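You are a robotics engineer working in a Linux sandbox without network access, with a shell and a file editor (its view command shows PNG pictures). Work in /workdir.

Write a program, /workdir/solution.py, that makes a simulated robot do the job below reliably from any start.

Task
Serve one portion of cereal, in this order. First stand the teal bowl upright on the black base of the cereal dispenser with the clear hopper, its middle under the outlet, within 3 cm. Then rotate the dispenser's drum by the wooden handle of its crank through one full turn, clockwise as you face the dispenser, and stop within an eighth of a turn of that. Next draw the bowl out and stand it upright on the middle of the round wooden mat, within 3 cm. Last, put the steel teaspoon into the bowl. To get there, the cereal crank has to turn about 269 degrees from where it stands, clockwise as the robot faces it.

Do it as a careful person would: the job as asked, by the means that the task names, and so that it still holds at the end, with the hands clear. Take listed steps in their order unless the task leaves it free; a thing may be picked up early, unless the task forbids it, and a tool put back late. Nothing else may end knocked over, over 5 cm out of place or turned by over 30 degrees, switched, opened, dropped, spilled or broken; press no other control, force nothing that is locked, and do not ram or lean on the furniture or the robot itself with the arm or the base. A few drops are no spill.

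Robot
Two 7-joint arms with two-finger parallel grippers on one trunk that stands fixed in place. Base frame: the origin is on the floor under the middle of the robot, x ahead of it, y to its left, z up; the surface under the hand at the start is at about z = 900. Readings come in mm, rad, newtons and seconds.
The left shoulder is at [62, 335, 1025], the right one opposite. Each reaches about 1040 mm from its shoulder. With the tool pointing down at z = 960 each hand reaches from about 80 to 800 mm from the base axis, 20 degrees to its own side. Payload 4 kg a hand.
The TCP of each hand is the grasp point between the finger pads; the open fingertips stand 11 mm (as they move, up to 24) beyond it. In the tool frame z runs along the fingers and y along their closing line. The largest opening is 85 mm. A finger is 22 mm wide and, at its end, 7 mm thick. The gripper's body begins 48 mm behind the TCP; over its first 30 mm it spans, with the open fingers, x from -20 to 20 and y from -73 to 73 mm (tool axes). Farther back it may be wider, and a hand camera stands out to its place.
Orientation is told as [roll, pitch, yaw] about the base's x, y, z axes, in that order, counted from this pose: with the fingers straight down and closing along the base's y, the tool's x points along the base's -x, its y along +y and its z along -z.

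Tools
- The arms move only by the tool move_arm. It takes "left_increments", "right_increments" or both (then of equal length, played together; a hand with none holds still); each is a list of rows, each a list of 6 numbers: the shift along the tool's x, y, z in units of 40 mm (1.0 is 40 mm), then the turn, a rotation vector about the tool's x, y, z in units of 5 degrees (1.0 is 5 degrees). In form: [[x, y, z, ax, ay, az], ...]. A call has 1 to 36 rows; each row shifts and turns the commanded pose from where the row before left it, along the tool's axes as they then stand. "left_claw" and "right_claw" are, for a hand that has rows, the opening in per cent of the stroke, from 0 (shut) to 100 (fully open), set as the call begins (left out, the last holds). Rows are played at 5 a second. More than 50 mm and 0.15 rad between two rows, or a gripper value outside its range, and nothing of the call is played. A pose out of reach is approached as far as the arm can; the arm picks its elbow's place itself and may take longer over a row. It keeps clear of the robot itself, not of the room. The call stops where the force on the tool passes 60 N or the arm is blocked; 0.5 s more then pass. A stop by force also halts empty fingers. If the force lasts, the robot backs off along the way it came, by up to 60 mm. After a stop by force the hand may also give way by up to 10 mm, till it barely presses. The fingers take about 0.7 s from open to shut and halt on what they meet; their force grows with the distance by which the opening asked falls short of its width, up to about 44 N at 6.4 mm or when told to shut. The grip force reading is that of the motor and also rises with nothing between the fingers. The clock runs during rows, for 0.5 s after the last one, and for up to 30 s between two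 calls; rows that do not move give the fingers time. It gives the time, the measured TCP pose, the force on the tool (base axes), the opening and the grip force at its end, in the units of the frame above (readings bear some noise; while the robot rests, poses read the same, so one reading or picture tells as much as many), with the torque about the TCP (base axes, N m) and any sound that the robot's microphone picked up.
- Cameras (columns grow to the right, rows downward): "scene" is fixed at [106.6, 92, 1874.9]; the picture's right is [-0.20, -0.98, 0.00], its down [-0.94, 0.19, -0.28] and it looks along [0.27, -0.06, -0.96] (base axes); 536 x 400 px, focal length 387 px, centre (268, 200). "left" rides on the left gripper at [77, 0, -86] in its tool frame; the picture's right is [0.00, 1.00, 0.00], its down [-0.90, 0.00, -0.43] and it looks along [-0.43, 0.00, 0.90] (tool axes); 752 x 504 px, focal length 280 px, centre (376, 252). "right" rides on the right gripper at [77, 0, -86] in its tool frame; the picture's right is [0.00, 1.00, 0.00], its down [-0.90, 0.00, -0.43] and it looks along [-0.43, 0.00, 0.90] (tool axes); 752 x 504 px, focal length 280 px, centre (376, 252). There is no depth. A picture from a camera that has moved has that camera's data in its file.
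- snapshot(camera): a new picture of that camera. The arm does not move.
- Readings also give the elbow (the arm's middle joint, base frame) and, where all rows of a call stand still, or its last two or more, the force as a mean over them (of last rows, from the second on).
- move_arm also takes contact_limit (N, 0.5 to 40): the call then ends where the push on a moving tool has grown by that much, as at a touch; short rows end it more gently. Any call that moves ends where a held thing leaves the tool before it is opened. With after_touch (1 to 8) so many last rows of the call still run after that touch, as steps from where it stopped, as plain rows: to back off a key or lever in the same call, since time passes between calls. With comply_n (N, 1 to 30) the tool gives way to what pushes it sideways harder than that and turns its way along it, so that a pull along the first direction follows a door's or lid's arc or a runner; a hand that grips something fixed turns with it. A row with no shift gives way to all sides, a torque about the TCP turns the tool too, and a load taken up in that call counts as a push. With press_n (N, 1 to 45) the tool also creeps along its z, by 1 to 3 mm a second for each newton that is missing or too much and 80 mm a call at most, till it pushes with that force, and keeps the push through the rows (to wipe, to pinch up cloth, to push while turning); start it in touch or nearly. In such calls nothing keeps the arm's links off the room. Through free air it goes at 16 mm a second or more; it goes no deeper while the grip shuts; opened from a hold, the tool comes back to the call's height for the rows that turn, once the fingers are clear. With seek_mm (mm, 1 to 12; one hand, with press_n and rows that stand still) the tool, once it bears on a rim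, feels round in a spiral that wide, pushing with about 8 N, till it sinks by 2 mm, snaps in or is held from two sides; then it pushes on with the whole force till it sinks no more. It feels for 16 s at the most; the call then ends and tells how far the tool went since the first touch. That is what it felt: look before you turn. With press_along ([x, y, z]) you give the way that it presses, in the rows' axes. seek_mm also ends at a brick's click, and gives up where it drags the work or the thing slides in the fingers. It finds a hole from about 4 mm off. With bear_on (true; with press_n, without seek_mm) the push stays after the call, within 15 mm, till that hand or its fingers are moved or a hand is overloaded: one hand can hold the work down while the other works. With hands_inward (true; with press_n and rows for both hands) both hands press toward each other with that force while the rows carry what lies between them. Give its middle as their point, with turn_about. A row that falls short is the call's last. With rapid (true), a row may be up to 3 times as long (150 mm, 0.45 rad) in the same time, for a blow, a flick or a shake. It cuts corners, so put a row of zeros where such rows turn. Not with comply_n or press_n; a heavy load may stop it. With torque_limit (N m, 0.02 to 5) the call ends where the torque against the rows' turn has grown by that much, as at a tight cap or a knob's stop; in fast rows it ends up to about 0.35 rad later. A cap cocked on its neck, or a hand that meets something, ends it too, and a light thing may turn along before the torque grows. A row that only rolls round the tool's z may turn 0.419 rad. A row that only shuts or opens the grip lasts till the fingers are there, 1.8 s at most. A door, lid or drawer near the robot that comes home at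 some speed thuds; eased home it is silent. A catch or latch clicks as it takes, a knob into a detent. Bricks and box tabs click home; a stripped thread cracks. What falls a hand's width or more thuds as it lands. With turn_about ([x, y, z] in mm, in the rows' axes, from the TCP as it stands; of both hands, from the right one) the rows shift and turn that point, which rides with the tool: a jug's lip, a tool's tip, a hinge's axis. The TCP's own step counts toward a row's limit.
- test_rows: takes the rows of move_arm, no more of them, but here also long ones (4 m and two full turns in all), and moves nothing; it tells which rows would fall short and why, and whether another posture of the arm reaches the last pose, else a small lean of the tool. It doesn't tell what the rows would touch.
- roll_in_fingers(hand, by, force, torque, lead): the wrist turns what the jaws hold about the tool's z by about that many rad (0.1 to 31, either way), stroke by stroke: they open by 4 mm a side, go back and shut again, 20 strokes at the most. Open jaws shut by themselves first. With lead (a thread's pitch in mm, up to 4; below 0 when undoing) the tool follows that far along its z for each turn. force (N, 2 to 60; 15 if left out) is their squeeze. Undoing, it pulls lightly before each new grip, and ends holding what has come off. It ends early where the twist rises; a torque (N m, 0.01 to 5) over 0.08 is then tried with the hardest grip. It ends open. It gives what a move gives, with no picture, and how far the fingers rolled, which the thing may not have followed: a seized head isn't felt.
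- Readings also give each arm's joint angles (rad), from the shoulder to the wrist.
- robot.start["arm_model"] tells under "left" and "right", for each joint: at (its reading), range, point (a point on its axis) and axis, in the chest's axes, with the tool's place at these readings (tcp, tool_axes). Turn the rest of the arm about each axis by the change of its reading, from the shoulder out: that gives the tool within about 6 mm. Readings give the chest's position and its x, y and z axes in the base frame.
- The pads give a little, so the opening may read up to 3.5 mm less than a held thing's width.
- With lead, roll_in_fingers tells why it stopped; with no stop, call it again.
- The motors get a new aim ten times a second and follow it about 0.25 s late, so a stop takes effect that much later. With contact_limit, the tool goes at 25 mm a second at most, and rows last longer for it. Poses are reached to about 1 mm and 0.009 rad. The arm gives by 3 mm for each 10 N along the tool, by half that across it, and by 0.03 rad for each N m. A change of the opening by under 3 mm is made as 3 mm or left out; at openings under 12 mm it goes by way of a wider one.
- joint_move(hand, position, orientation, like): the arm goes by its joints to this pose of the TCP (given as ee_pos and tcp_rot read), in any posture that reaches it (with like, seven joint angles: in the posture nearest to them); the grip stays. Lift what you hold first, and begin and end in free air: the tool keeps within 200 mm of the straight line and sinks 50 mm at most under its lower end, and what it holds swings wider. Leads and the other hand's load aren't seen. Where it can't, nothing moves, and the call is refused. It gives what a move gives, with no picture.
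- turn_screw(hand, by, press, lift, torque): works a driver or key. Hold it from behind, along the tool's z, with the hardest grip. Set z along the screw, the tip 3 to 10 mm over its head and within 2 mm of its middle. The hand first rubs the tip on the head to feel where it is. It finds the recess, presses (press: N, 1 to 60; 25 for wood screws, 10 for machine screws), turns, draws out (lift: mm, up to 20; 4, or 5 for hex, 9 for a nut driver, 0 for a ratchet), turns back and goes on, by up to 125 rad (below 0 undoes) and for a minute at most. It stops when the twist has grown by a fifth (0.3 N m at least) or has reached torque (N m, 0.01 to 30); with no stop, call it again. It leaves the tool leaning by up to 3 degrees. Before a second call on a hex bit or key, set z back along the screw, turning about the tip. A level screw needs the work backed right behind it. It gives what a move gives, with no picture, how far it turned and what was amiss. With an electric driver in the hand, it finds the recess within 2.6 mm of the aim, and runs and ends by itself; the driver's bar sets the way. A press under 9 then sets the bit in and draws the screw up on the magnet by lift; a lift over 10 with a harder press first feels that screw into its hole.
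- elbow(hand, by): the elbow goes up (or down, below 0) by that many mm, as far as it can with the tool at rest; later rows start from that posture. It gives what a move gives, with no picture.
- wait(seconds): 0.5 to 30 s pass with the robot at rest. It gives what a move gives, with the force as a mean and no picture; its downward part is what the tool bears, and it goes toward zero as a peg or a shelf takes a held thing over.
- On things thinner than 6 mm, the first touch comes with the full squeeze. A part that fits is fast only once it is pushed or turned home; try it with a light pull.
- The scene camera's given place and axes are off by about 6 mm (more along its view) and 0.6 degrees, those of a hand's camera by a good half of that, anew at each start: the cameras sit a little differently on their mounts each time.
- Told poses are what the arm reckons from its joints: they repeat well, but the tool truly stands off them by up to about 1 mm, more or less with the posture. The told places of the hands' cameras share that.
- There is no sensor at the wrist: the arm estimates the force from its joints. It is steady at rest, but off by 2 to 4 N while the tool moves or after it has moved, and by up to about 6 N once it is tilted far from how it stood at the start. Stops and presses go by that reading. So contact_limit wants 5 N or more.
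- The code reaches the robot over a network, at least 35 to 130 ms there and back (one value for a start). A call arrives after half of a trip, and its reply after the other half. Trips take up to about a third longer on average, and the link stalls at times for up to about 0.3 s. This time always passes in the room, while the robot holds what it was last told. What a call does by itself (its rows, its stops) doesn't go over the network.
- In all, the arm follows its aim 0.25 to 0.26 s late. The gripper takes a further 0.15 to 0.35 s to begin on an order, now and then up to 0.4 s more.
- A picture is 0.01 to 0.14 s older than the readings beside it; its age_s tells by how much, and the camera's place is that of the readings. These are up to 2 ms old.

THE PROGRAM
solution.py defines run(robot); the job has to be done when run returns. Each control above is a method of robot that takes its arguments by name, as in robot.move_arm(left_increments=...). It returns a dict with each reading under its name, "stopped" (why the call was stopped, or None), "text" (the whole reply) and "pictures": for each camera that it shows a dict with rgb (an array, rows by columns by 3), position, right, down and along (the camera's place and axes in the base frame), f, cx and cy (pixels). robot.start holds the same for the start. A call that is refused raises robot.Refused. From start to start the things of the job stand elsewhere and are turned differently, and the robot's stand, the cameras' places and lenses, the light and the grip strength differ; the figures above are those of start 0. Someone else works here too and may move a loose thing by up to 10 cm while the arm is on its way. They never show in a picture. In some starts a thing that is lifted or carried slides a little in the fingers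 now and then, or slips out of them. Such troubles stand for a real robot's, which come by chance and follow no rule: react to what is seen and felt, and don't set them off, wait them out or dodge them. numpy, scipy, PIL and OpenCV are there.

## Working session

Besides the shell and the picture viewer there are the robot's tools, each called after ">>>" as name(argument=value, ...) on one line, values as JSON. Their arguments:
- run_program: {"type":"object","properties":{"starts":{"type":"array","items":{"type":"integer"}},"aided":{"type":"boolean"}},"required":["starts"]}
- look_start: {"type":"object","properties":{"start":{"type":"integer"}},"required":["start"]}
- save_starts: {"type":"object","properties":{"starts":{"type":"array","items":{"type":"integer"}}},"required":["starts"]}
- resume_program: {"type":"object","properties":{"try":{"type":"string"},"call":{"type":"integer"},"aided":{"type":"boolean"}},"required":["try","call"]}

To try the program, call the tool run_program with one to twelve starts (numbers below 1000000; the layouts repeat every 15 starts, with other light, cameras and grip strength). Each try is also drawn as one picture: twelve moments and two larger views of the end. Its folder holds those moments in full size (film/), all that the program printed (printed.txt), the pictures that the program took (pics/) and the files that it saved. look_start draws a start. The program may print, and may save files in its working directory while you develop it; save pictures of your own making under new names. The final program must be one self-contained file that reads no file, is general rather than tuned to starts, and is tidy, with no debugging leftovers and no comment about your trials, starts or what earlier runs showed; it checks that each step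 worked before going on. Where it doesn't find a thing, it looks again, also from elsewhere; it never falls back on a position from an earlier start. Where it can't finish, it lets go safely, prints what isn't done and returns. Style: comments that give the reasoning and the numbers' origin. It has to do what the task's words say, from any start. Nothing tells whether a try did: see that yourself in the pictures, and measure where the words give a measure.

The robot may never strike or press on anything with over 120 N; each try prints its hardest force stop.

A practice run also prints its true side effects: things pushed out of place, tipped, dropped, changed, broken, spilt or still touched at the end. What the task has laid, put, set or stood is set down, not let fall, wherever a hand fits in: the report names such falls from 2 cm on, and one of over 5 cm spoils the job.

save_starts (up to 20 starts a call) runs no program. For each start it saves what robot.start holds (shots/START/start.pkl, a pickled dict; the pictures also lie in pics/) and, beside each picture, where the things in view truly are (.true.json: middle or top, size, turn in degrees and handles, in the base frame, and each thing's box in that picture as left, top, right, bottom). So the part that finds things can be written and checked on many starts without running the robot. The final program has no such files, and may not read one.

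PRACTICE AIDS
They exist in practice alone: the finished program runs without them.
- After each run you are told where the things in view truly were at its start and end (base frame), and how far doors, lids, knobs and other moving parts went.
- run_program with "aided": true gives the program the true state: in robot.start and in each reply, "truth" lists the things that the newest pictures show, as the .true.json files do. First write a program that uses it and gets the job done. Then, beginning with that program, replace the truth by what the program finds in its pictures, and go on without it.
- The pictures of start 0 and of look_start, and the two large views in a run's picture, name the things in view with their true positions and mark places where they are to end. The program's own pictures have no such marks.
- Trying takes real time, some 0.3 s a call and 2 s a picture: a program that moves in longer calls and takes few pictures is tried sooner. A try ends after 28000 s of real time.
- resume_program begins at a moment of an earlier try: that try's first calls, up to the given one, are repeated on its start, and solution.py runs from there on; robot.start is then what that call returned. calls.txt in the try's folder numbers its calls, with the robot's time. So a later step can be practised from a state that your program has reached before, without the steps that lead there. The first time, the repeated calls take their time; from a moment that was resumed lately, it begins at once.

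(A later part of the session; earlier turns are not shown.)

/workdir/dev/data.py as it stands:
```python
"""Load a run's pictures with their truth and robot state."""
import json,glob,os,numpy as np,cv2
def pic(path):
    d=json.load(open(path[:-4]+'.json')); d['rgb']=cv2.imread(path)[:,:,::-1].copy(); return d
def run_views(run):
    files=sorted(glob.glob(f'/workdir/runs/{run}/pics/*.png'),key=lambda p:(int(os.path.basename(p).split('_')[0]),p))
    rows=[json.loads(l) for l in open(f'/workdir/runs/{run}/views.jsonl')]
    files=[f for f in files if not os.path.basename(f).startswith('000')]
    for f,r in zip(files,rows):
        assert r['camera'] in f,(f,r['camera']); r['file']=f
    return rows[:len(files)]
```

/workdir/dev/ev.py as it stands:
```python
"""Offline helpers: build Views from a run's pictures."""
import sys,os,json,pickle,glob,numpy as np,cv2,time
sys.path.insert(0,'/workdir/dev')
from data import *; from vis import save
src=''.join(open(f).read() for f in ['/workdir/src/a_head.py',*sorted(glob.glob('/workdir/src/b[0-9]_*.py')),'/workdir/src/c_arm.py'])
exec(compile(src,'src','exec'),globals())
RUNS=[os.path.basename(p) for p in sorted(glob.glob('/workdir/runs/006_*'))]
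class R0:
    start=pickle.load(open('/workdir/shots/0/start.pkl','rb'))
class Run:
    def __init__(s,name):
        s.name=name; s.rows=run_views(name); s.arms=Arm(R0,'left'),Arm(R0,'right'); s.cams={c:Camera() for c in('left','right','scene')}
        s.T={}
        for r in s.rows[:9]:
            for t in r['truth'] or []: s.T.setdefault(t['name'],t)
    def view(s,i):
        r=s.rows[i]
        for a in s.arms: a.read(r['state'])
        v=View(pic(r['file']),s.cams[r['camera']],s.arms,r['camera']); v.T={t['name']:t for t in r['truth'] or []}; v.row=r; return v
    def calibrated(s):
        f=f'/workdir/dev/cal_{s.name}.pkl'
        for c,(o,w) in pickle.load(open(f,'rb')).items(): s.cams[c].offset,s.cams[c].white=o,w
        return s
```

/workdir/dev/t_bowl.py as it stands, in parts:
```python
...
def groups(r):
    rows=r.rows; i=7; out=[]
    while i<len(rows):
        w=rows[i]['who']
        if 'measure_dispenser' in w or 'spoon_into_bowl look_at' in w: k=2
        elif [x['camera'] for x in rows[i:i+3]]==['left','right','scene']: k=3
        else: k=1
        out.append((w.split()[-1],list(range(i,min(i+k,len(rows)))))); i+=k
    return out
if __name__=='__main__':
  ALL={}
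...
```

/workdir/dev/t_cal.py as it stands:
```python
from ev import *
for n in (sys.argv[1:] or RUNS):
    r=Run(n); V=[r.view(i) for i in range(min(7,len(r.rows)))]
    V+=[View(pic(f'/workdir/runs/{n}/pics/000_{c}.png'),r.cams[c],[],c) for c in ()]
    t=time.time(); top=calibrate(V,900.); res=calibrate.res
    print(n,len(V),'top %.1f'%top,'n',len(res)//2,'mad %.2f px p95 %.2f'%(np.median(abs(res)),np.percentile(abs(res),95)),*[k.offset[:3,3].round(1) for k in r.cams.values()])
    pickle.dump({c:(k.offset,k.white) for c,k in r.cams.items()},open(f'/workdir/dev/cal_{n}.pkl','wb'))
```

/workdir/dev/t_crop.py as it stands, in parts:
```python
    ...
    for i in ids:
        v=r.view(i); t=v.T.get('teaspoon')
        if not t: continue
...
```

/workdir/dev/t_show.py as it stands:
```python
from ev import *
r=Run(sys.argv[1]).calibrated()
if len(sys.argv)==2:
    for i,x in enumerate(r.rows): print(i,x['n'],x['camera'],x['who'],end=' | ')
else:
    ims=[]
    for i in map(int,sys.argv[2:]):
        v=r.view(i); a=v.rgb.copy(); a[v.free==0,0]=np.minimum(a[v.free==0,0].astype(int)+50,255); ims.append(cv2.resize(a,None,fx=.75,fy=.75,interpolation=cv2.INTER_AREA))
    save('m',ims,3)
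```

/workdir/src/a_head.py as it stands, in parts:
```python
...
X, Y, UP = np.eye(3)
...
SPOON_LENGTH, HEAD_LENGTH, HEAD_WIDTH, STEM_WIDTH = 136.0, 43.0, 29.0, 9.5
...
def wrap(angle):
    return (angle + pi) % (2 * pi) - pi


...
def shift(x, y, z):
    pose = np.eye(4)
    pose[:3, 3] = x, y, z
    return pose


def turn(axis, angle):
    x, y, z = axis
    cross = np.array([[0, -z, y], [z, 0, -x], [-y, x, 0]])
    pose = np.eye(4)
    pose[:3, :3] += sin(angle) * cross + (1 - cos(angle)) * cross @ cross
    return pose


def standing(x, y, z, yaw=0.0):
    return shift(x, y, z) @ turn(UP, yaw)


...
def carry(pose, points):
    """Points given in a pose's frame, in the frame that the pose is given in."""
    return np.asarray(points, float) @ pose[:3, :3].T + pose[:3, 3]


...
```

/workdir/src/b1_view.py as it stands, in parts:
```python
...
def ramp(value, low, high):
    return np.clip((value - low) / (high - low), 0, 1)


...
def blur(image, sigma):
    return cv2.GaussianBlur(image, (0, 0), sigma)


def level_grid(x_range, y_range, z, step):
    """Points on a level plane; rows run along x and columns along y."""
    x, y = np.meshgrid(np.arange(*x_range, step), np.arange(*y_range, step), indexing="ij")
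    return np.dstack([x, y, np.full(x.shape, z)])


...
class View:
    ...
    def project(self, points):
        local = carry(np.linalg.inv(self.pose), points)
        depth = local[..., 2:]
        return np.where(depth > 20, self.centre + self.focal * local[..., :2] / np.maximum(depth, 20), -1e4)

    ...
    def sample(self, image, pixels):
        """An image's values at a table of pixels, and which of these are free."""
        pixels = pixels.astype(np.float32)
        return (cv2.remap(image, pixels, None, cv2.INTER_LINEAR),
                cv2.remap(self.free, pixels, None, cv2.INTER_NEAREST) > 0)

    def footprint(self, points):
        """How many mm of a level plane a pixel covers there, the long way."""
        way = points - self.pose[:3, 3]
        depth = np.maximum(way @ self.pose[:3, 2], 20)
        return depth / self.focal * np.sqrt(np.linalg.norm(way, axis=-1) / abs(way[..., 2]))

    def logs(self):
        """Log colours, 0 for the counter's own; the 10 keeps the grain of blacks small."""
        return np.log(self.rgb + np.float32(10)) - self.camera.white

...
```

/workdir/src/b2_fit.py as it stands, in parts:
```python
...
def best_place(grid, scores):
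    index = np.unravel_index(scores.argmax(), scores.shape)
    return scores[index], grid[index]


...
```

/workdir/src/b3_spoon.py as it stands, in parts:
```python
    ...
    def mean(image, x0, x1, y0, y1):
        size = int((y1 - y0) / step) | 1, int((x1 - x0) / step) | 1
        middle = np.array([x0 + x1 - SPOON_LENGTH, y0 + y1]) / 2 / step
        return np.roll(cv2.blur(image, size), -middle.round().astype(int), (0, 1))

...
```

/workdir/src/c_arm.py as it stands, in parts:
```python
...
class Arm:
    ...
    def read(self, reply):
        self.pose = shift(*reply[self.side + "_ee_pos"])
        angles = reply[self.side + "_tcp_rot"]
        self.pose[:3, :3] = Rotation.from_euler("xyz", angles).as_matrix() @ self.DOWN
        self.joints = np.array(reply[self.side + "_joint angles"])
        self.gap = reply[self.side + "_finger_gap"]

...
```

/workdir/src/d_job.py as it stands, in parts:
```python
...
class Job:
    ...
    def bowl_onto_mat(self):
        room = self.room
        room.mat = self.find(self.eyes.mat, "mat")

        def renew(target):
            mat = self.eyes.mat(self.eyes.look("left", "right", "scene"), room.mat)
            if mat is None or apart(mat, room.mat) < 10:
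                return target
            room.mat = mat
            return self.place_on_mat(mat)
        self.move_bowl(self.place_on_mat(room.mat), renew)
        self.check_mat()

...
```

```bash
cd /workdir/dev && cat > t_spoon.py <<'E'
from ev import *
from t_bowl import groups
np.set_printoptions(suppress=True,precision=2,linewidth=200)
SG=float(os.environ.get('SG',1.0)); EPS=float(os.environ.get('EPS',.015))
def maps(views,grid,step):
    Wt,B=[],[]; shine=F=0
    D=lambda mm: cv2.getStructuringElement(cv2.MORPH_ELLIPSE,(int(mm/step)|1,)*2)
    for v in views:
        g,free=v.sample(v.logs().mean(2),v.project(grid))
        w=(cv2.erode(free.astype(np.uint8),np.ones((3,3),np.uint8))/np.maximum(v.footprint(grid),1.5)**2).astype(np.float32)
        gx,gy=np.gradient(blur(g,SG*max(step,1)/step*.8),step); z=gx+1j*gy
        F=F+w*z*z/(abs(z)**2+EPS**2)
        s=blur(cv2.morphologyEx(g,cv2.MORPH_CLOSE,D(13)),2/step)
        shine=shine+w*ramp(cv2.dilate(cv2.morphologyEx(s,cv2.MORPH_TOPHAT,D(28)),D(26)),0.12,0.35)
        b=blur(g,2/step)-blur(g,5/step); b=b/np.sqrt(blur(b*b,4/step)+0.01**2)
        Wt.append(w); B.append(b)
    tot=sum(Wt)+1e-3
    pairs=sum(w*b for w,b in zip(Wt,B))**2-sum((w*b)**2 for w,b in zip(Wt,B))
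    gran=pairs/(sum(Wt)**2-sum(w*w for w in Wt)+1e-3)
    return (F/tot).astype(np.complex64),shine/tot,gran
def terms(M,yaw,step):
    F,shine,gran=M
    r=np.arange(-int(100/step),int(100/step)+1)*step; a,b=np.meshgrid(r,r,indexing='ij')
    x=a*cos(yaw)+b*sin(yaw)+68; y=b*cos(yaw)-a*sin(yaw)
    head=(np.hypot((x-21.5)/21.5,y/14.5)-1)*17; stem=np.maximum(abs(y)-4.75,np.maximum(38-x,x-136)); d=np.minimum(head,stem)
    gx,gy=np.gradient(d); n=gx+1j*gy; n=n*n/(abs(n)**2+1e-6)
    f=lambda im,k: cv2.filter2D(np.ascontiguousarray(im),-1,k,borderType=cv2.BORDER_CONSTANT)
    edge=np.exp(-(d/max(step,1.5))**2/2); out=(d>5)&(d<14)
    def part(m):
        k=n*(edge*m/(edge*m).sum()-out*m/(out*m).sum())
        return f(F.real,k.real)+f(F.imag,k.imag)
    N=lambda m: m/m.sum()
    side=(d>6)&(d<24)
    return np.array([part((x>44)&(y>0)&(x<133)),part((x>44)&(y<0)&(x<133)),part(x<=44),part(x>=133),f(shine,N(head<-8)),np.minimum(f(gran,N(side&(y>0))),f(gran,N(side&(y<0))))])
def score(T):
    return np.maximum(.5*(T[0]+T[1])+.5*np.minimum(T[0],T[1])+T[2],0)*(0.15+T[4])*ramp(T[5],0,.25)
def near(T): return .5*(T[0]+T[1])+T[2]+.15*T[3]
def search(views,centre,reach,step,yaws,score=score,lim=1e9):
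    grid=level_grid((-reach,reach),(-reach,reach),904,step)+[centre[0],centre[1],0]
    M=maps(views,grid,step); out=[]; off=np.hypot(grid[...,0]-centre[0],grid[...,1]-centre[1])>lim
    for yaw in yaws:
        T=terms(M,yaw,step); s=score(T).astype(np.float32); s[off]=-9
        pk=(s==cv2.dilate(s,np.ones((15,15)))); idx=np.argwhere(pk); idx=idx[np.argsort(-s[pk])[:12]]
        for i,j in idx: out.append((s[i,j],*grid[i,j,:2],yaw,*T[:,i,j]))
    return M,np.array(out)
def rep(c,S): return '%.2f'%c[0],carry(np.linalg.inv(S),[*c[1:3],903])[:2].round(),np.degrees(wrap(c[3]-math.atan2(*S[1::-1,0]))).round(),c[4:]
if __name__=='__main__':
  for n in RUNS:
    r=Run(n).calibrated(); G=[('rest',[4,5,6])]
    G=([('end',ids) for w,ids in groups(r) if w=='spoon_into_bowl' and len(ids)==3][:1]) or G
    if sys.argv[1]=='near': G=[('near',i) for w,i in groups(r) if w=='spoon_into_bowl' and len(i)==1][:2]
    for w,ids in G:
        V=[r.view(i) for i in ids]; t=V[-1].T.get('teaspoon') or r.T['teaspoon']
        S=standing(*t['centre'][:2],903,radians(t['yaw']+180))@shift(-6,0,0); t0=time.time()
        if w=='near':
            o=[]
            for dx,dy in ((5,-4),(10,45),(10,-45),(-70,0),(70,0)):
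                M,C=search(V,carry(S,[dx,dy,0]),110,1.,radians(t['yaw']+180)+np.radians(range(-12,13,2)),near,20); o.append(C[C[:,0].argmax()])
            print(n[-2:],*rep(o[0],S),'|',np.array(o)[1:,0]); continue
        M,C=search(V,(520,-50),500,2.,np.radians(range(0,360,5)))
        d=np.hypot(*(C[:,1:3]-S[:2,3]).T); good=(d<15)&(abs(wrap(C[:,3]-radians(t['yaw']+180)))<.15); bad=d>70
        print(n[-2:],w,*rep(C[np.where(good,C[:,0],-9).argmax()],S),'|',*rep(C[np.where(bad,C[:,0],-9).argmax()],S),'mid %.2f'%C[~good&~bad&(abs(wrap(C[:,3]-radians(t['yaw']+180)))>.3),0].max(),'%.0fs'%(time.time()-t0))
E
python t_spoon.py far > far.txt & python t_spoon.py near; wait; cat far.txt
```

```text
16 0.97 [0. 0.] 0.0 [0.46 0.42 0.42 0.74 1.   0.  ] | [0.31 0.28 0.59 0.37]
16 0.93 [1. 1.] 0.0 [0.43 0.58 0.3  0.8  1.   0.  ] | [0.28 0.2  0.52 0.36]
17 0.91 [1. 0.] 0.0 [0.54 0.58 0.29 0.43 1.   0.  ] | [0.31 0.3  0.36 0.49]
17 0.71 [2. 5.] -6.0 [0.37 0.46 0.24 0.36 0.29 0.  ] | [0.24 0.27 0.31 0.47]
18 0.98 [ 3. -1.] 0.0 [0.63 0.47 0.4  0.21 0.99 0.  ] | [0.28 0.41 0.35 0.52]
18 0.93 [ 3. -1.] 0.0 [0.7  0.52 0.29 0.21 1.   0.  ] | [0.3  0.34 0.27 0.65]
20 0.91 [0. 0.] 0.0 [0.55 0.42 0.42 0.03 1.   0.  ] | [0.38 0.27 0.46 0.44]
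20 0.82 [-2. -1.] -2.0 [ 0.63  0.4   0.32 -0.07  1.    0.  ] | [0.22 0.19 0.37 0.43]
21 0.71 [ 3. -2.] 0.0 [ 0.39  0.34  0.37 -0.2   1.    0.  ] | [0.33 0.31 0.45 0.51]
21 0.71 [ 3. -2.] 0.0 [ 0.38  0.28  0.39 -0.09  0.99  0.  ] | [0.31 0.29 0.4  0.49]
23 0.90 [ 2. -0.] 0.0 [0.55 0.47 0.39 0.02 1.   0.  ] | [0.36 0.22 0.58 0.39]
23 0.90 [ 2. -0.] 0.0 [0.62 0.47 0.33 0.24 1.   0.  ] | [0.23 0.37 0.54 0.47]
24 1.21 [ 3. -2.] 0.0 [0.55 0.53 0.64 0.13 1.   0.  ] | [0.33 0.38 0.62 0.41]
24 0.91 [ 1. -1.] 0.0 [0.52 0.55 0.3  0.45 1.   0.  ] | [0.3  0.33 0.37 0.49]
25 1.02 [1. 1.] 0.0 [0.5  0.35 0.53 0.45 1.   0.  ] | [0.34 0.4  0.55 0.42]
25 0.71 [1. 0.] 2.0 [0.27 0.3  0.36 0.43 1.   0.  ] | [0.36 0.24 0.27 0.36]
16 end 0.97 [ 2. -1.] -1.0 [0.52 0.45 0.15 0.07 0.98 0.36] | 0.63 [ -95. -531.] 24.0 [ 0.09  0.21  0.44 -0.24  0.84  0.25] mid 0.49 13s
17 end 1.03 [ 3. -1.] 4.0 [ 0.48  0.62  0.2  -0.15  0.89  0.46] | 0.51 [-75. -20.] -156.0 [ 0.09  0.15  0.3  -0.16  0.96  0.37] mid 0.58 12s
18 end 0.53 [5. 1.] 0.0 [0.38 0.35 0.06 0.36 0.99 0.19] | 0.53 [-51. -50.] -105.0 [0.12 0.18 0.25 0.28 1.   0.26] mid 0.45 12s
20 end 1.02 [ 1. -1.] -3.0 [ 0.58  0.43  0.2  -0.08  0.95  0.41] | 0.72 [-482.  -97.] -153.0 [ 0.3   0.61  0.24 -0.01  0.84  0.21] mid 0.55 12s
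21 end 0.30 [3. 1.] -1.0 [ 0.19  0.09  0.14 -0.15  0.97  0.2 ] | 0.46 [249.   2.] 139.0 [ 0.17  0.25  0.18 -0.2   0.87  0.24] mid 0.27 12s
22 rest 0.79 [2. 1.] 1.0 [0.54 0.32 0.15 0.24 0.95 0.24] | 0.53 [ 45. 556.] -79.0 [ 0.14  0.14  0.38 -0.24  0.74  0.25] mid 0.36 12s
23 end 0.59 [1. 0.] 6.0 [0.32 0.29 0.15 0.22 0.84 0.43] | 0.47 [-90. -17.] -159.0 [ 0.2   0.23  0.17 -0.16  0.87  0.24] mid 0.58 12s
24 end 0.79 [ 2. -0.] 1.0 [0.28 0.49 0.22 0.01 0.9  0.44] | 0.62 [ 188. -218.] -94.0 [ 0.65  0.76  0.23 -0.05  0.6   0.16] mid 0.47 12s
25 end 0.72 [1. 1.] -1.0 [0.36 0.29 0.25 0.24 0.85 0.39] | 0.75 [-325. -392.] -126.0 [0.55 0.17 0.3  0.16 0.87 0.3 ] mid 0.50 12s
26 rest 1.06 [0. 0.] -1.0 [0.5  0.27 0.41 0.16 0.98 0.37] | 0.70 [-90. -14.] -161.0 [ 0.18  0.14  0.39 -0.01  0.99  0.46] mid 0.44 12s
27 rest 1.02 [-0.  2.] -2.0 [0.45 0.64 0.16 0.31 0.94 0.29] | 0.55 [612. -59.] -172.0 [ 0.26  0.36  0.27 -0.11  1.    0.17] mid 0.55 12s
29 rest 0.82 [ 1. -0.] 3.0 [0.39 0.36 0.2  0.05 0.94 0.3 ] | 0.67 [-78. -60.] -17.0 [ 0.26  0.34  0.26 -0.2   0.9   0.23] mid 0.50 12s
```

```bash
cd /workdir && cat > src/b3_spoon.py <<'E'
# ------------------------------------------------------------------ the spoon

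def round_kernel(size):
    return cv2.getStructuringElement(cv2.MORPH_ELLIPSE, (int(size) | 1,) * 2)


class SpoonMap:
    """Views laid onto the counter and merged, to seek the spoon in.

    Its steel mirrors the room and may be of any brightness. What tells it from the speckled counter
    is the run of its edges, the lack of edges across its handle and the lamp's image in its head.
    """

    def __init__(self, views, grid):
        self.grid, self.step = grid, grid[1, 0, 0] - grid[0, 0, 0]
        step, layers, weights = self.step, [], []
        for view in views:
            grey, free = view.sample(view.logs().mean(2), view.project(grid))
            weights.append(cv2.erode(free.astype(np.uint8), None) / np.maximum(view.footprint(grid), 1.5) ** 2)
            # The slope is squared as a complex number, so that light-dark and dark-light read alike.
            x, y = np.gradient(blur(grey, 0.8), step)
            edges = (x + 1j * y) ** 2 / (x * x + y * y + 0.015 ** 2)
            # Speckles are up to 13 mm wide, the lamp's image up to 26.
            even = blur(cv2.morphologyEx(grey, cv2.MORPH_CLOSE, round_kernel(13 / step)), 2 / step)
            glint = cv2.dilate(cv2.morphologyEx(even, cv2.MORPH_TOPHAT, round_kernel(28 / step)), round_kernel(26 / step))
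            grain = blur(grey, 2 / step) - blur(grey, 5 / step)
            grain /= np.sqrt(blur(grain ** 2, 4 / step) + 1e-4)
            layers.append([edges.real, edges.imag, abs(edges), ramp(glint, 0.12, 0.35), grain])
        layers, weights = np.array(layers), np.array(weights)[:, None]
        merged = (weights * layers).sum(0) / (weights.sum(0) + 1e-3)
        self.real, self.imag, self.strength, self.glint, _ = merged.astype(np.float32)
        # Only on the counter itself do different views show the same speckles.
        grains, weights = weights[:, 0] * layers[:, -1], weights[:, 0]
        self.counter = ((grains.sum(0) ** 2 - (grains ** 2).sum(0))
                        / (weights.sum(0) ** 2 - (weights ** 2).sum(0) + 1e-3)).astype(np.float32)

    def terms(self, yaw):
        reach = np.arange(-int(100 / self.step), int(100 / self.step) + 1) * self.step
        a, b = np.meshgrid(reach, reach, indexing="ij")
        x, y = a * cos(yaw) + b * sin(yaw) + SPOON_LENGTH / 2, b * cos(yaw) - a * sin(yaw)
        head = (np.hypot(2 * x / HEAD_LENGTH - 1, 2 * y / HEAD_WIDTH) - 1) * (HEAD_LENGTH + HEAD_WIDTH) / 4
        off = np.minimum(head, box(HEAD_LENGTH - 5, SPOON_LENGTH, STEM_WIDTH / 2)(x, y))
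        normals = np.exp(2j * np.arctan2(*np.gradient(off)[::-1]))
        outline, around = np.exp(-(off / max(self.step, 1.5)) ** 2 / 2), (5 < off) & (off < 14)
        stem = (HEAD_LENGTH < x) & (x < SPOON_LENGTH - 3)

        def mean(image, mask):
            return cv2.filter2D(image, -1, mask / mask.sum(), borderType=cv2.BORDER_CONSTANT)
        f=lambda im,k: cv2.filter2D(im,-1,k,borderType=cv2.BORDER_CONSTANT)
        def part(m):
            k=normals*(outline*m/(outline*m).sum()-around*m/(around*m).sum())
            return f(self.real,k.real)+f(self.imag,k.imag)
        across = (self.strength + cos(2*yaw)*self.real + sin(2*yaw)*self.imag)/2
        side=(off>6)&(off<24)
        ai=mean(across,stem&(off<-1.5)); ao=np.minimum(mean(across,stem&around&(y>0)),mean(across,stem&around&(y<0)))
        return np.array([part(stem&(y>0)),part(stem&(y<0)),part(x<=HEAD_LENGTH),part(x>=SPOON_LENGTH-3),mean(self.glint,head<-8),
            np.minimum(mean(self.counter,side&(y>0)),mean(self.counter,side&(y<0))),ai,ao,mean(self.counter,head<-3),mean(self.counter,side&(x<HEAD_LENGTH))])
E
cd dev && python t_cal.py $(cd ../runs; ls -d 007_*) > /dev/null; cat > t_spoon.py <<'E'
from ev import *
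from t_bowl import groups
np.set_printoptions(suppress=True,precision=2,linewidth=200)
def score(T):
    return np.maximum(.5*(T[0]+T[1])+T[2]+1.5*(T[7]-T[6])/(T[7]+.05),0)*(0.15+T[4])*ramp(T[5],0,.25)
def search(views,grid,yaws,score=score,off=None):
    M=SpoonMap(views,grid); out=[]
    for yaw in yaws:
        T=M.terms(yaw); s=score(T).astype(np.float32)
        if off is not None: s[off]=-9
        pk=(s==cv2.dilate(s,np.ones((15,15)))); idx=np.argwhere(pk); idx=idx[np.argsort(-s[pk])[:12]]
        for i,j in idx: out.append((s[i,j],*grid[i,j,:2],yaw,*T[:,i,j]))
    return np.array(out)
def rep(c,S): return '%.2f'%c[0],carry(np.linalg.inv(S),[*c[1:3],903])[:2].round(),np.degrees(wrap(c[3]-math.atan2(*S[1::-1,0]))).round(),c[4:]
if __name__=='__main__':
  D=[]; k=int(sys.argv[1])
  for n in RUNS[k::2]:
    r=Run(n).calibrated(); G=[('rest',[4,5,6])]+[(w,ids) for w,ids in groups(r) if w in('spoon_into_bowl','check_mat') and len(ids)==3][:2]
    for w,ids in G:
        V=[r.view(i) for i in ids]; t=V[-1].T.get('teaspoon') or r.T['teaspoon']
        S=standing(*t['centre'][:2],903,radians(t['yaw']+180))@shift(-6,0,0); t0=time.time()
        C=search(V,level_grid((130,900),(-560,480),904,2.),np.radians(range(0,360,5)))
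        d=np.hypot(*(C[:,1:3]-S[:2,3]).T); good=(d<10)&(abs(wrap(C[:,3]-radians(t['yaw']+180)))<.12); bad=(d>30)|(abs(wrap(C[:,3]-radians(t['yaw']+180)))>.4)
        D.append((n,w,C,good,bad,d))
        print(n[-2:],w[:4],*rep(C[np.where(good,C[:,0],-9).argmax()],S)[::3],'|',*rep(C[np.where(bad,C[:,0],-9).argmax()],S))
  pickle.dump(D,open(f'sp{k}.pkl','wb'))
E
python t_spoon.py 0 > far.txt & python t_spoon.py 1; wait; cat far.txt
```

```text
17 rest 1.73 [0.44 0.53 0.22 0.3  0.86 0.35 0.11 0.42 0.04 0.32] | 0.65 [39.  2.] -176.0 [ 0.56  0.37  0.03 -0.03  0.29  0.25  0.12  0.43  0.34  0.1 ]
17 chec 1.80 [ 0.43  0.61  0.22 -0.18  0.88  0.44  0.11  0.45 -0.    0.33] | 0.90 [38.  2.] -171.0 [0.49 0.44 0.19 0.07 0.44 0.32 0.16 0.45 0.47 0.11]
17 spoo 1.80 [ 0.48  0.6   0.2  -0.15  0.88  0.46  0.11  0.45 -0.03  0.38] | 0.86 [39.  2.] -171.0 [0.49 0.43 0.2  0.2  0.4  0.32 0.15 0.44 0.42 0.1 ]
20 rest 1.72 [0.38 0.51 0.23 0.47 0.95 0.37 0.11 0.34 0.1  0.31] | 1.25 [123. 125.] 27.0 [ 0.24  0.4   0.14  0.12  0.79  0.25  0.11  0.33 -0.18  0.36]
20 chec 1.87 [0.33 0.54 0.26 0.47 0.97 0.35 0.09 0.34 0.27 0.31] | 1.51 [132. 126.] 32.0 [0.29 0.41 0.13 0.02 0.83 0.24 0.05 0.36 0.01 0.39]
20 spoo 1.90 [0.35 0.57 0.23 0.48 0.97 0.41 0.08 0.34 0.22 0.37] | 1.59 [133. 127.] 32.0 [0.28 0.4  0.09 0.06 0.88 0.27 0.06 0.36 0.03 0.42]
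22 rest 1.57 [0.53 0.32 0.17 0.24 0.95 0.25 0.12 0.34 0.33 0.25] | 0.79 [-61.  32.] 131.0 [ 0.15  0.26  0.04 -0.06  0.95  0.25  0.27  0.41  0.37  0.28]
24 rest 1.62 [0.33 0.48 0.18 0.12 0.9  0.35 0.09 0.34 0.12 0.28] | 1.06 [116.  32.] 81.0 [ 0.39  0.32  0.16 -0.01  0.59  0.24  0.06  0.26  0.17  0.39]
24 chec 1.68 [ 0.29  0.48  0.2  -0.1   0.9   0.42  0.08  0.34  0.1   0.29] | 1.34 [119.  46.] 76.0 [0.41 0.3  0.08 0.02 0.71 0.25 0.04 0.31 0.25 0.44]
24 spoo 1.69 [0.28 0.49 0.24 0.01 0.9  0.44 0.08 0.33 0.06 0.29] | 1.35 [119.  46.] 76.0 [0.42 0.31 0.08 0.02 0.71 0.25 0.04 0.31 0.21 0.44]
26 rest 1.76 [0.54 0.25 0.41 0.26 0.98 0.36 0.14 0.34 0.42 0.41] | 1.05 [-90. -14.] -161.0 [ 0.19  0.14  0.41 -0.01  0.98  0.46  0.31  0.42  0.45  0.42]
29 rest 1.55 [ 0.36  0.38  0.19  0.06  0.95  0.3   0.09  0.28 -0.08  0.43] | 1.34 [-78. -60.] -17.0 [ 0.27  0.33  0.25 -0.2   0.88  0.23  0.08  0.28 -0.3   0.18]
16 rest 1.53 [0.56 0.48 0.14 0.08 0.82 0.25 0.09 0.31 0.1  0.18] | 0.78 [103. 181.] 89.0 [0.25 0.21 0.05 0.02 0.73 0.18 0.06 0.27 0.16 0.34]
16 chec 1.72 [0.51 0.46 0.15 0.05 0.95 0.34 0.09 0.32 0.13 0.23] | 1.44 [103. 183.] 89.0 [0.28 0.23 0.14 0.11 0.84 0.29 0.04 0.27 0.09 0.35]
16 spoo 1.70 [0.5  0.45 0.16 0.07 0.94 0.35 0.09 0.32 0.12 0.23] | 1.36 [103. 183.] 89.0 [0.29 0.21 0.08 0.1  0.83 0.31 0.04 0.27 0.13 0.35]
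18 rest 0.49 [ 0.29  0.32  0.03 -0.1   0.95  0.14  0.15  0.25 -0.28  0.18] | 0.76 [ -89. -180.] -75.0 [ 0.23  0.22  0.06 -0.04  0.83  0.15  0.05  0.28 -0.02  0.25]
18 chec 0.72 [ 0.29  0.31  0.07 -0.1   0.99  0.19  0.14  0.23 -0.55  0.25] | 0.87 [ -90. -179.] -75.0 [ 0.24  0.26  0.06 -0.04  0.81  0.17  0.05  0.28 -0.02  0.25]
18 spoo 0.74 [ 0.3   0.32  0.05 -0.12  0.99  0.19  0.14  0.23 -0.53  0.25] | 0.95 [ -90. -179.] -75.0 [ 0.23  0.25  0.07 -0.05  0.81  0.19  0.05  0.28 -0.04  0.29]
21 rest 1.06 [ 0.26  0.09  0.11 -0.19  0.98  0.21  0.12  0.35 -0.04  0.15] | 0.57 [256.   3.] 144.0 [ 0.12  0.22  0.11  0.35  0.71  0.24  0.27  0.4  -0.03  0.1 ]
21 chec 0.89 [ 0.18  0.1   0.16 -0.17  0.96  0.18  0.15  0.37  0.14  0.16] | 0.70 [249. -68.] -161.0 [ 0.33  0.18  0.24  0.11  0.55  0.21  0.09  0.21 -0.16  0.21]
21 spoo 0.94 [ 0.19  0.08  0.14 -0.15  0.96  0.2   0.15  0.36  0.17  0.17] | 0.76 [252. -67.] -161.0 [ 0.35  0.15  0.15  0.04  0.66  0.2   0.08  0.2  -0.15  0.18]
23 rest 1.35 [0.37 0.26 0.13 0.02 0.88 0.42 0.09 0.28 0.13 0.36] | 0.74 [-8. 52.] 56.0 [ 0.21  0.2   0.3  -0.04  0.78  0.31  0.31  0.39  0.2   0.32]
23 chec 1.35 [ 0.3   0.18  0.2  -0.11  0.9   0.37  0.11  0.31  0.23  0.35] | 0.74 [-8. 52.] 56.0 [ 0.22  0.19  0.3  -0.04  0.81  0.3   0.32  0.39  0.26  0.29]
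23 spoo 1.29 [ 0.31  0.19  0.18 -0.1   0.9   0.37  0.12  0.31  0.23  0.34] | 0.72 [-53. -39.] -94.0 [0.11 0.15 0.16 0.05 0.89 0.28 0.28 0.4  0.3  0.35]
25 rest 1.37 [0.39 0.3  0.26 0.18 0.85 0.32 0.13 0.31 0.11 0.31] | 1.14 [-312. -372.] 49.0 [ 0.1   0.33  0.29 -0.17  0.93  0.27  0.05  0.11  0.34  0.26]
25 chec 1.30 [0.32 0.31 0.23 0.13 0.86 0.4  0.13 0.31 0.03 0.34] | 1.13 [-312. -367.] -126.0 [0.09 0.28 0.26 0.18 0.87 0.24 0.06 0.16 0.09 0.32]
25 spoo 1.29 [ 0.45  0.21  0.24  0.16  0.86  0.41  0.13  0.29 -0.    0.36] | 1.19 [204.  29.] 54.0 [ 0.21  0.47  0.04 -0.    0.65  0.25  0.03  0.27 -0.12  0.34]
27 rest 1.70 [ 0.45  0.65  0.17  0.31  0.94  0.29  0.08  0.24 -0.07  0.37] | 0.88 [2. 2.] -177.0 [ 0.45  0.28  0.13  0.28  0.66  0.25  0.16  0.3  -0.31  0.21]
```

```bash
cd /workdir && cat > src/b3_spoon.py <<'E'
# ------------------------------------------------------------------ the spoon's look

def round_kernel(size):
    return cv2.getStructuringElement(cv2.MORPH_ELLIPSE, (int(size) | 1,) * 2)


def spoon_kernels(yaw, step):
    """Weights for the three edge layers of a SpoonMap, for a spoon with its middle at the centre.

    Edges count for it where they follow its outline, and against it where they cross its handle;
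    each is weighed against the counter around.
    """
    reach = np.arange(-int(90 / step), int(90 / step) + 1) * step
    a, b = np.meshgrid(reach, reach, indexing="ij")
    x, y = a * cos(yaw) + b * sin(yaw) + SPOON_LENGTH / 2, b * cos(yaw) - a * sin(yaw)
    head = (np.hypot(2 * x / HEAD_LENGTH - 1, 2 * y / HEAD_WIDTH) - 1) * (HEAD_LENGTH + HEAD_WIDTH) / 4
    off = np.minimum(head, box(HEAD_LENGTH - 5, SPOON_LENGTH, STEM_WIDTH / 2)(x, y))
    outline, around = np.exp(-(off / max(step, 1.5)) ** 2 / 2), (5 < off) & (off < 14)

    def contrast(inner, part):
        return inner * part / (inner * part).sum() - around * part / (around * part).sum()

    stem, end = (HEAD_LENGTH < x) & (x < SPOON_LENGTH - 3), x >= SPOON_LENGTH - 3
    along = contrast(outline, stem) + contrast(outline, x <= HEAD_LENGTH) + 0.15 * contrast(outline, end)
    across = -1.5 * contrast(off < -1.5, stem)
    directed = along * np.exp(2j * np.arctan2(*np.gradient(off)[::-1])) + across * np.exp(2j * yaw)
    return directed.real, directed.imag, across


class SpoonMap:
    """Views laid onto a grid on the counter and merged, to seek the spoon in.

    Its steel mirrors the room and may be of any brightness. What tells it from the speckled counter
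    is the run of its edges and the lamp's image in its head.
    """

    def __init__(self, views, grid):
        self.grid, self.step = grid, grid[1, 0, 0] - grid[0, 0, 0]
        step, layers, weights = self.step, [], []
        for view in views:
            logs, free = view.sample(view.logs(), view.project(grid))
            grey = logs.mean(2)
            weights.append(cv2.erode(free.astype(np.uint8), None) / np.maximum(view.footprint(grid), 1.5) ** 2)
            # The slope is squared as a complex number, so that light-dark and dark-light read alike.
            x, y = np.gradient(blur(grey, 0.8), step)
            edges = (x + 1j * y) ** 2 / (x * x + y * y + 0.015 ** 2)
            # Speckles are up to 13 mm wide, the lamp's image up to 26.
            even = blur(cv2.morphologyEx(grey, cv2.MORPH_CLOSE, round_kernel(13 / step)), 2 / step)
            glint = cv2.morphologyEx(even, cv2.MORPH_TOPHAT, round_kernel(28 / step))
            glint = ramp(cv2.dilate(glint, round_kernel(26 / step)), 0.12, 0.35)
            plain = ramp(abs(blur(logs - grey[..., None], 3 / step)).max(2), 0.25, 0.12)
            grain = blur(grey, 2 / step) - blur(grey, 5 / step)
            grain /= np.sqrt(blur(grain ** 2, 4 / step) + 1e-4)
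            layers.append([edges.real, edges.imag, abs(edges), glint, plain, grain])
        layers, weights = np.array(layers), np.array(weights)
        *self.edges, self.glint, self.plain, _ = (weights[:, None] * layers).sum(0) / (weights.sum(0) + 1e-3)
        # Only on the counter itself do different views show the same speckles.
        grains = weights * layers[:, -1]
        self.counter = ((grains.sum(0) ** 2 - (grains ** 2).sum(0))
                        / (weights.sum(0) ** 2 - (weights ** 2).sum(0) + 1e-3))

    def outline(self, yaw):
        """For each place of the spoon's middle, how well the edges fit."""
        return sum(cv2.filter2D(layer, -1, kernel, borderType=cv2.BORDER_CONSTANT)
                   for layer, kernel in zip(self.edges, spoon_kernels(yaw, self.step)))

    def setting(self, yaw):
        """For each place, how far the head glints, the spoon has no colour and lies on the counter."""
        def mean(layer, xs, y):
            places = carry(turn(UP, yaw), [[x - SPOON_LENGTH / 2, y, 0] for x in xs])[:, :2]
            return sum(np.roll(layer, -place, (0, 1)) for place in np.rint(places / self.step).astype(int)) / len(xs)

        whole = range(10, int(SPOON_LENGTH), 15)
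        counter = blur(self.counter, 5 / self.step)
        return ((0.15 + mean(self.glint, (15, 28), 0)) * ramp(mean(self.plain, whole, 0), 0.5, 0.9)
                * ramp(np.minimum(mean(counter, whole, 22), mean(counter, whole, -22)), 0, 0.2))

    def best(self, rate, yaws, count=1):
        """The best (score, pose) pairs that lie apart from each other; rate(yaw) gives the scores."""
        scores, turned = np.full((2, *self.grid.shape[:2]), -1.0)
        for yaw in yaws:
            rated = rate(yaw)
            turned[rated > scores] = yaw
            scores = np.maximum(scores, rated)
        found = []
        for _ in range(count):
            score, place = best_place(self.grid, scores)
            found.append((score, standing(*place, turned.flat[scores.argmax()]) @ shift(-SPOON_LENGTH / 2, 0, -SPOON_Z)))
            scores[np.linalg.norm(self.grid - place, axis=2) < 60] = -1
        return found
E
sed -i 's/^SPOON_LENGTH, HEAD_LENGTH, HEAD_WIDTH, STEM_WIDTH = .*/&\nSPOON_Z = 4.0  # height of its outline/' src/a_head.py
cd dev && cat > t_spoon.py <<'E'
from ev import *
from t_bowl import groups
np.set_printoptions(suppress=True,precision=2,linewidth=200)
def rep(f,S):
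    d=np.linalg.inv(S)@f[1]; return '%.2f(%.0f,%.0f,%.0f)'%(f[0],*carry(d,[68,0,0])[:2]-[68,0],np.degrees(math.atan2(*d[1::-1,0])))
if __name__=='__main__':
  k=int(sys.argv[2]); ALLR=RUNS+[os.path.basename(p) for p in sorted(glob.glob('/workdir/runs/007_*'))]
  for n in (ALLR if sys.argv[1]=='near' else RUNS)[k::2]:
    r=Run(n).calibrated(); G=[('rest',[4,5,6])]+[(w,ids) for w,ids in groups(r) if w in('spoon_into_bowl',) and len(ids)==3][:1]
    if sys.argv[1]=='near': G=[('near',i) for w,i in groups(r) if w=='spoon_into_bowl' and len(i)==1][:2]
    for w,ids in G:
        V=[r.view(i) for i in ids]; t=V[-1].T.get('teaspoon') or r.T['teaspoon']; yaw=radians(t['yaw']+180)
        S=standing(*t['centre'][:2],900,yaw)@shift(-74,0,0); t0=time.time()
        if w=='near':
            M=SpoonMap(V,level_grid((-150,150),(-150,150),904,1.5)+[*t['centre'][:2],0]); F=M.best(M.outline,np.radians(range(0,360,4)),2)
        else:
            M=SpoonMap(V,level_grid((130,900),(-560,480),904,2.)); F=M.best(lambda y:M.outline(y)*M.setting(y),np.radians(range(0,360,5)),3)
        print(n[-2:],w[:4],*[rep(f,S) for f in F],'%.0fs'%(time.time()-t0))
E
python t_spoon.py far 0 > far.txt & python t_spoon.py far 1; wait; cat far.txt; python t_spoon.py near 0 > far.txt & python t_spoon.py near 1; wait; cat far.txt
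```

```text
17 rest 1.82(1,-1,4) 0.62(22,-604,104) 0.62(-92,10,164) 2s
17 spoo 1.93(1,-1,4) 0.69(-73,-20,-156) 0.56(-65,40,139) 2s
20 rest 1.53(1,-1,2) 1.34(-512,-113,-153) 1.06(-439,-78,27) 2s
20 spoo 1.79(2,0,2) 1.42(-512,-113,-153) 1.18(-441,-79,27) 2s
22 rest 1.50(4,2,1) 0.88(-431,49,-64) 0.86(-61,32,131) 2s
24 rest 1.50(2,-0,1) 0.74(-67,49,126) 0.62(62,-4,176) 2s
24 spoo 1.53(2,-0,1) 0.67(-67,49,126) 0.64(-219,-605,86) 2s
26 rest 1.65(2,2,-1) 1.07(-90,-14,-161) 0.60(-175,-49,-31) 2s
29 rest 1.37(4,-2,3) 0.71(-75,19,158) 0.63(-726,243,-167) 2s
16 rest 1.25(2,-3,4) 0.88(-87,-517,94) 0.77(-415,-164,24) 2s
16 spoo 1.64(-0,-1,4) 0.81(-89,-517,94) 0.77(122,-485,114) 2s
18 rest 0.90(264,59,-155) 0.73(64,-261,-165) 0.66(-53,-50,-105) 2s
18 spoo 0.74(-52,-48,-105) 0.70(-7,33,40) 0.69(263,56,-160) 2s
21 rest 1.22(0,0,-1) 0.52(256,3,144) 0.46(-24,57,74) 2s
21 spoo 1.13(0,0,-1) 0.68(256,3,144) 0.62(-116,436,-101) 2s
23 rest 1.17(-1,0,1) 0.84(-402,-106,26) 0.73(8,-664,1) 2s
23 spoo 1.12(5,3,-4) 0.73(-55,-42,-94) 0.72(-47,40,101) 2s
25 rest 1.28(1,1,-1) 1.24(-327,-398,-121) 1.18(-279,-332,49) 2s
25 spoo 1.20(1,1,-1) 1.11(-326,-397,-121) 1.01(-284,-326,59) 2s
27 rest 1.39(-0,2,-2) 0.97(-91,18,163) 0.86(612,-61,-172) 2s
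17 near 1.58(46,1,-178) 1.54(104,-45,-82) 1s
17 near 1.46(92,23,102) 1.29(101,-41,-74) 1s
20 near 1.63(0,-2,-2) 1.44(0,-81,-154) 1s
20 near 1.44(46,2,-178) 1.22(0,-81,34) 1s
24 near 1.75(3,-1,-1) 1.70(128,89,-97) 1s
24 near 1.36(126,68,87) 1.14(-7,-4,-169) 1s
16 near 1.28(2,0,-1) 0.95(-57,28,15) 1s
16 near 1.20(2,2,-1) 0.85(115,117,-1) 1s
18 near 1.45(3,-1,-0) 1.43(45,78,32) 1s
18 near 1.01(-6,-7,8) 0.99(-40,100,-36) 1s
21 near 1.46(3,-2,1) 1.16(-41,119,77) 1s
21 near 1.33(3,-2,1) 1.06(68,24,-3) 1s
23 near 1.17(10,6,-162) 1.12(104,114,2) 1s
23 near 1.19(-4,-92,-134) 1.06(5,-0,-2) 1s
25 near 1.46(1,1,0) 1.17(-46,-53,72) 1s
25 near 1.28(32,-6,160) 0.96(-36,16,-16) 1s
```

```bash
cd /workdir && python - <<'E'
s=open('src/b3_spoon.py').read()
s=s.replace("plain = ramp(abs(blur(logs - grey[..., None], 3 / step)).max(2), 0.25, 0.12)","plain = ramp(blur(logs[..., 2] - logs[..., 0], 3 / step), 0.4, 0.15)")
s=s.replace("edges.imag, abs(edges), glint","edges.imag, abs(edges) - 0.7, glint")
s=s.replace("across = -1.5 * contrast","across = -AC * contrast")
open('src/b3_spoon.py','w').write(s)
s=open('dev/t_spoon.py').read()
s=s.replace("def rep","import ev; ev.AC=float(os.environ['AC'])\ndef rep")
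s=s.replace("M=SpoonMap(V,level_grid((-150,150),(-150,150),904,1.5)+[*t['centre'][:2],0]); F=M.best(M.outline,np.radians(range(0,360,4)),2)",
"""F=[]
            for dx,dy,a in ((5,-4,0),(10,45,0),(10,-45,0),(-70,0,0),(70,0,0),(40,0,180),(0,0,180)):
                c=carry(S,[68+dx,dy,0]); M=SpoonMap(V,level_grid((-110,110),(-110,110),904,1.)+[*c[:2],0]); ok=np.linalg.norm(M.grid-c,axis=2)<18
                F+=M.best(lambda y:M.outline(y)*ok,yaw+np.radians(a)+np.radians(range(-12,13,2)))
            print(n[-2:],rep(F[0],S),np.array([f[0] for f in F[1:]])); continue""")
open('dev/t_spoon.py','w').write(s)
E
cd dev; export AC=1.5; python t_spoon.py far 0 > far.txt & python t_spoon.py far 1; wait; cat far.txt; export AC=0.3;  python t_spoon.py near 0 > far.txt & python t_spoon.py near 1; wait; cat far.txt
```

```text
17 rest 1.82(1,-1,4) 0.62(22,-604,104) 0.62(-92,10,164) 2s
17 spoo 1.93(1,-1,4) 0.69(-73,-20,-156) 0.60(-347,-18,-66) 3s
20 rest 1.53(1,-1,2) 1.34(-512,-113,-153) 1.06(-439,-78,27) 2s
20 spoo 1.79(2,0,2) 1.42(-512,-113,-153) 1.18(-441,-79,27) 2s
22 rest 1.50(4,2,1) 0.88(-431,49,-64) 0.86(-61,32,131) 2s
24 rest 1.50(2,-0,1) 0.74(-67,49,126) 0.61(65,-37,-129) 2s
24 spoo 1.53(2,-0,1) 0.70(-221,-605,86) 0.67(-67,49,126) 2s
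26 rest 1.65(2,2,-1) 1.07(-90,-14,-161) 0.65(405,39,-1) 2s
29 rest 1.37(4,-2,3) 0.71(-75,19,158) 0.63(-726,243,-167) 2s
16 rest 1.25(2,-3,4) 0.88(-87,-517,94) 0.77(-415,-164,24) 2s
16 spoo 1.64(-0,-1,4) 0.82(-41,-402,169) 0.82(-87,-509,-81) 2s
18 rest 0.90(264,59,-155) 0.73(64,-261,-165) 0.66(-53,-50,-105) 2s
18 spoo 0.74(-398,399,-20) 0.74(-52,-48,-105) 0.70(-7,33,40) 2s
21 rest 1.22(0,0,-1) 0.52(256,3,144) 0.47(166,202,-51) 2s
21 spoo 1.13(0,0,-1) 0.68(256,3,144) 0.62(-116,436,-101) 2s
23 rest 1.17(-1,0,1) 0.84(-402,-106,26) 0.74(8,-664,1) 2s
23 spoo 1.12(5,3,-4) 0.73(-55,-42,-94) 0.72(-47,40,101) 2s
25 rest 1.28(1,1,-1) 1.24(-327,-398,-121) 1.18(-279,-332,49) 2s
25 spoo 1.20(1,1,-1) 1.11(-326,-397,-121) 1.01(-284,-326,59) 2s
27 rest 1.36(-0,2,-2) 0.97(-91,18,163) 0.86(612,-61,-172) 2s
17 1.06(1,0,-0) [0.34 0.31 0.43 0.57 1.01 0.61]
17 0.82(1,0,-0) [0.26 0.27 0.33 0.51 0.97 0.63]
20 1.10(0,0,-0) [0.36 0.29 0.54 0.42 0.86 0.78]
20 0.98(-2,-1,-2) [0.27 0.23 0.45 0.44 0.96 0.76]
24 1.32(3,-2,-0) [0.36 0.37 0.65 0.43 0.76 0.8 ]
24 1.00(2,-2,-0) [0.3  0.31 0.44 0.54 0.73 0.78]
16 1.03(1,0,-0) [0.31 0.33 0.62 0.36 0.59 0.74]
16 1.00(1,1,-0) [0.26 0.23 0.52 0.36 0.69 0.93]
18 1.11(4,-0,-0) [0.33 0.47 0.36 0.61 0.83 0.65]
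18 1.04(3,-1,-0) [0.33 0.39 0.3  0.7  0.85 0.56]
21 0.90(2,-2,0) [0.38 0.38 0.46 0.51 0.64 0.74]
21 0.91(3,-2,0) [0.37 0.31 0.46 0.55 0.61 0.66]
23 1.00(2,-0,-0) [0.35 0.22 0.67 0.41 0.74 0.83]
23 1.00(2,-0,-0) [0.25 0.37 0.61 0.38 0.77 0.92]
25 1.11(1,1,0) [0.35 0.43 0.56 0.41 0.58 0.64]
25 0.77(1,0,2) [0.36 0.28 0.28 0.41 0.6  0.69]
```

```bash
cd /workdir/dev && sed -i "s/G=\[('rest',\[4,5,6\])\]+.*/G=[('surv',list(range(7)))]/" t_spoon.py; export AC=1.0; python t_spoon.py far 0 > far.txt & python t_spoon.py far 1; wait; cat far.txt; python t_show.py 006_start18 2 3 5 1 4 6
```

```text
17 surv 1.48(1,1,-1) 0.44(-74,38,144) 0.43(-406,-362,-6) 3s
20 surv 1.27(2,0,2) 0.85(-350,-286,22) 0.68(-421,-330,-138) 3s
22 surv 1.19(4,2,1) 0.66(-91,6,176) 0.55(-124,227,-169) 2s
24 surv 1.10(-0,-0,-4) 0.60(-68,47,126) 0.52(-65,-26,-129) 2s
26 surv 1.18(2,2,-1) 0.70(-90,-14,-161) 0.50(-206,28,-26) 2s
29 surv 0.89(5,0,-2) 0.58(-831,105,103) 0.50(-32,49,88) 2s
16 surv 1.02(0,1,-1) 0.79(139,-539,149) 0.74(-11,373,-101) 3s
18 surv 0.80(5,-1,-0) 0.67(-52,-48,-105) 0.50(-330,341,40) 3s
21 surv 1.07(2,-1,-1) 0.43(-27,51,79) 0.42(-566,-313,69) 2s
23 surv 1.09(-1,0,1) 0.76(-412,-264,16) 0.59(-55,-44,-94) 3s
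25 surv 1.12(1,1,-1) 0.69(-88,-16,-156) 0.60(-143,-473,104) 2s
27 surv 0.93(-2,-0,3) 0.53(745,-57,33) 0.51(-94,21,163) 3s
```

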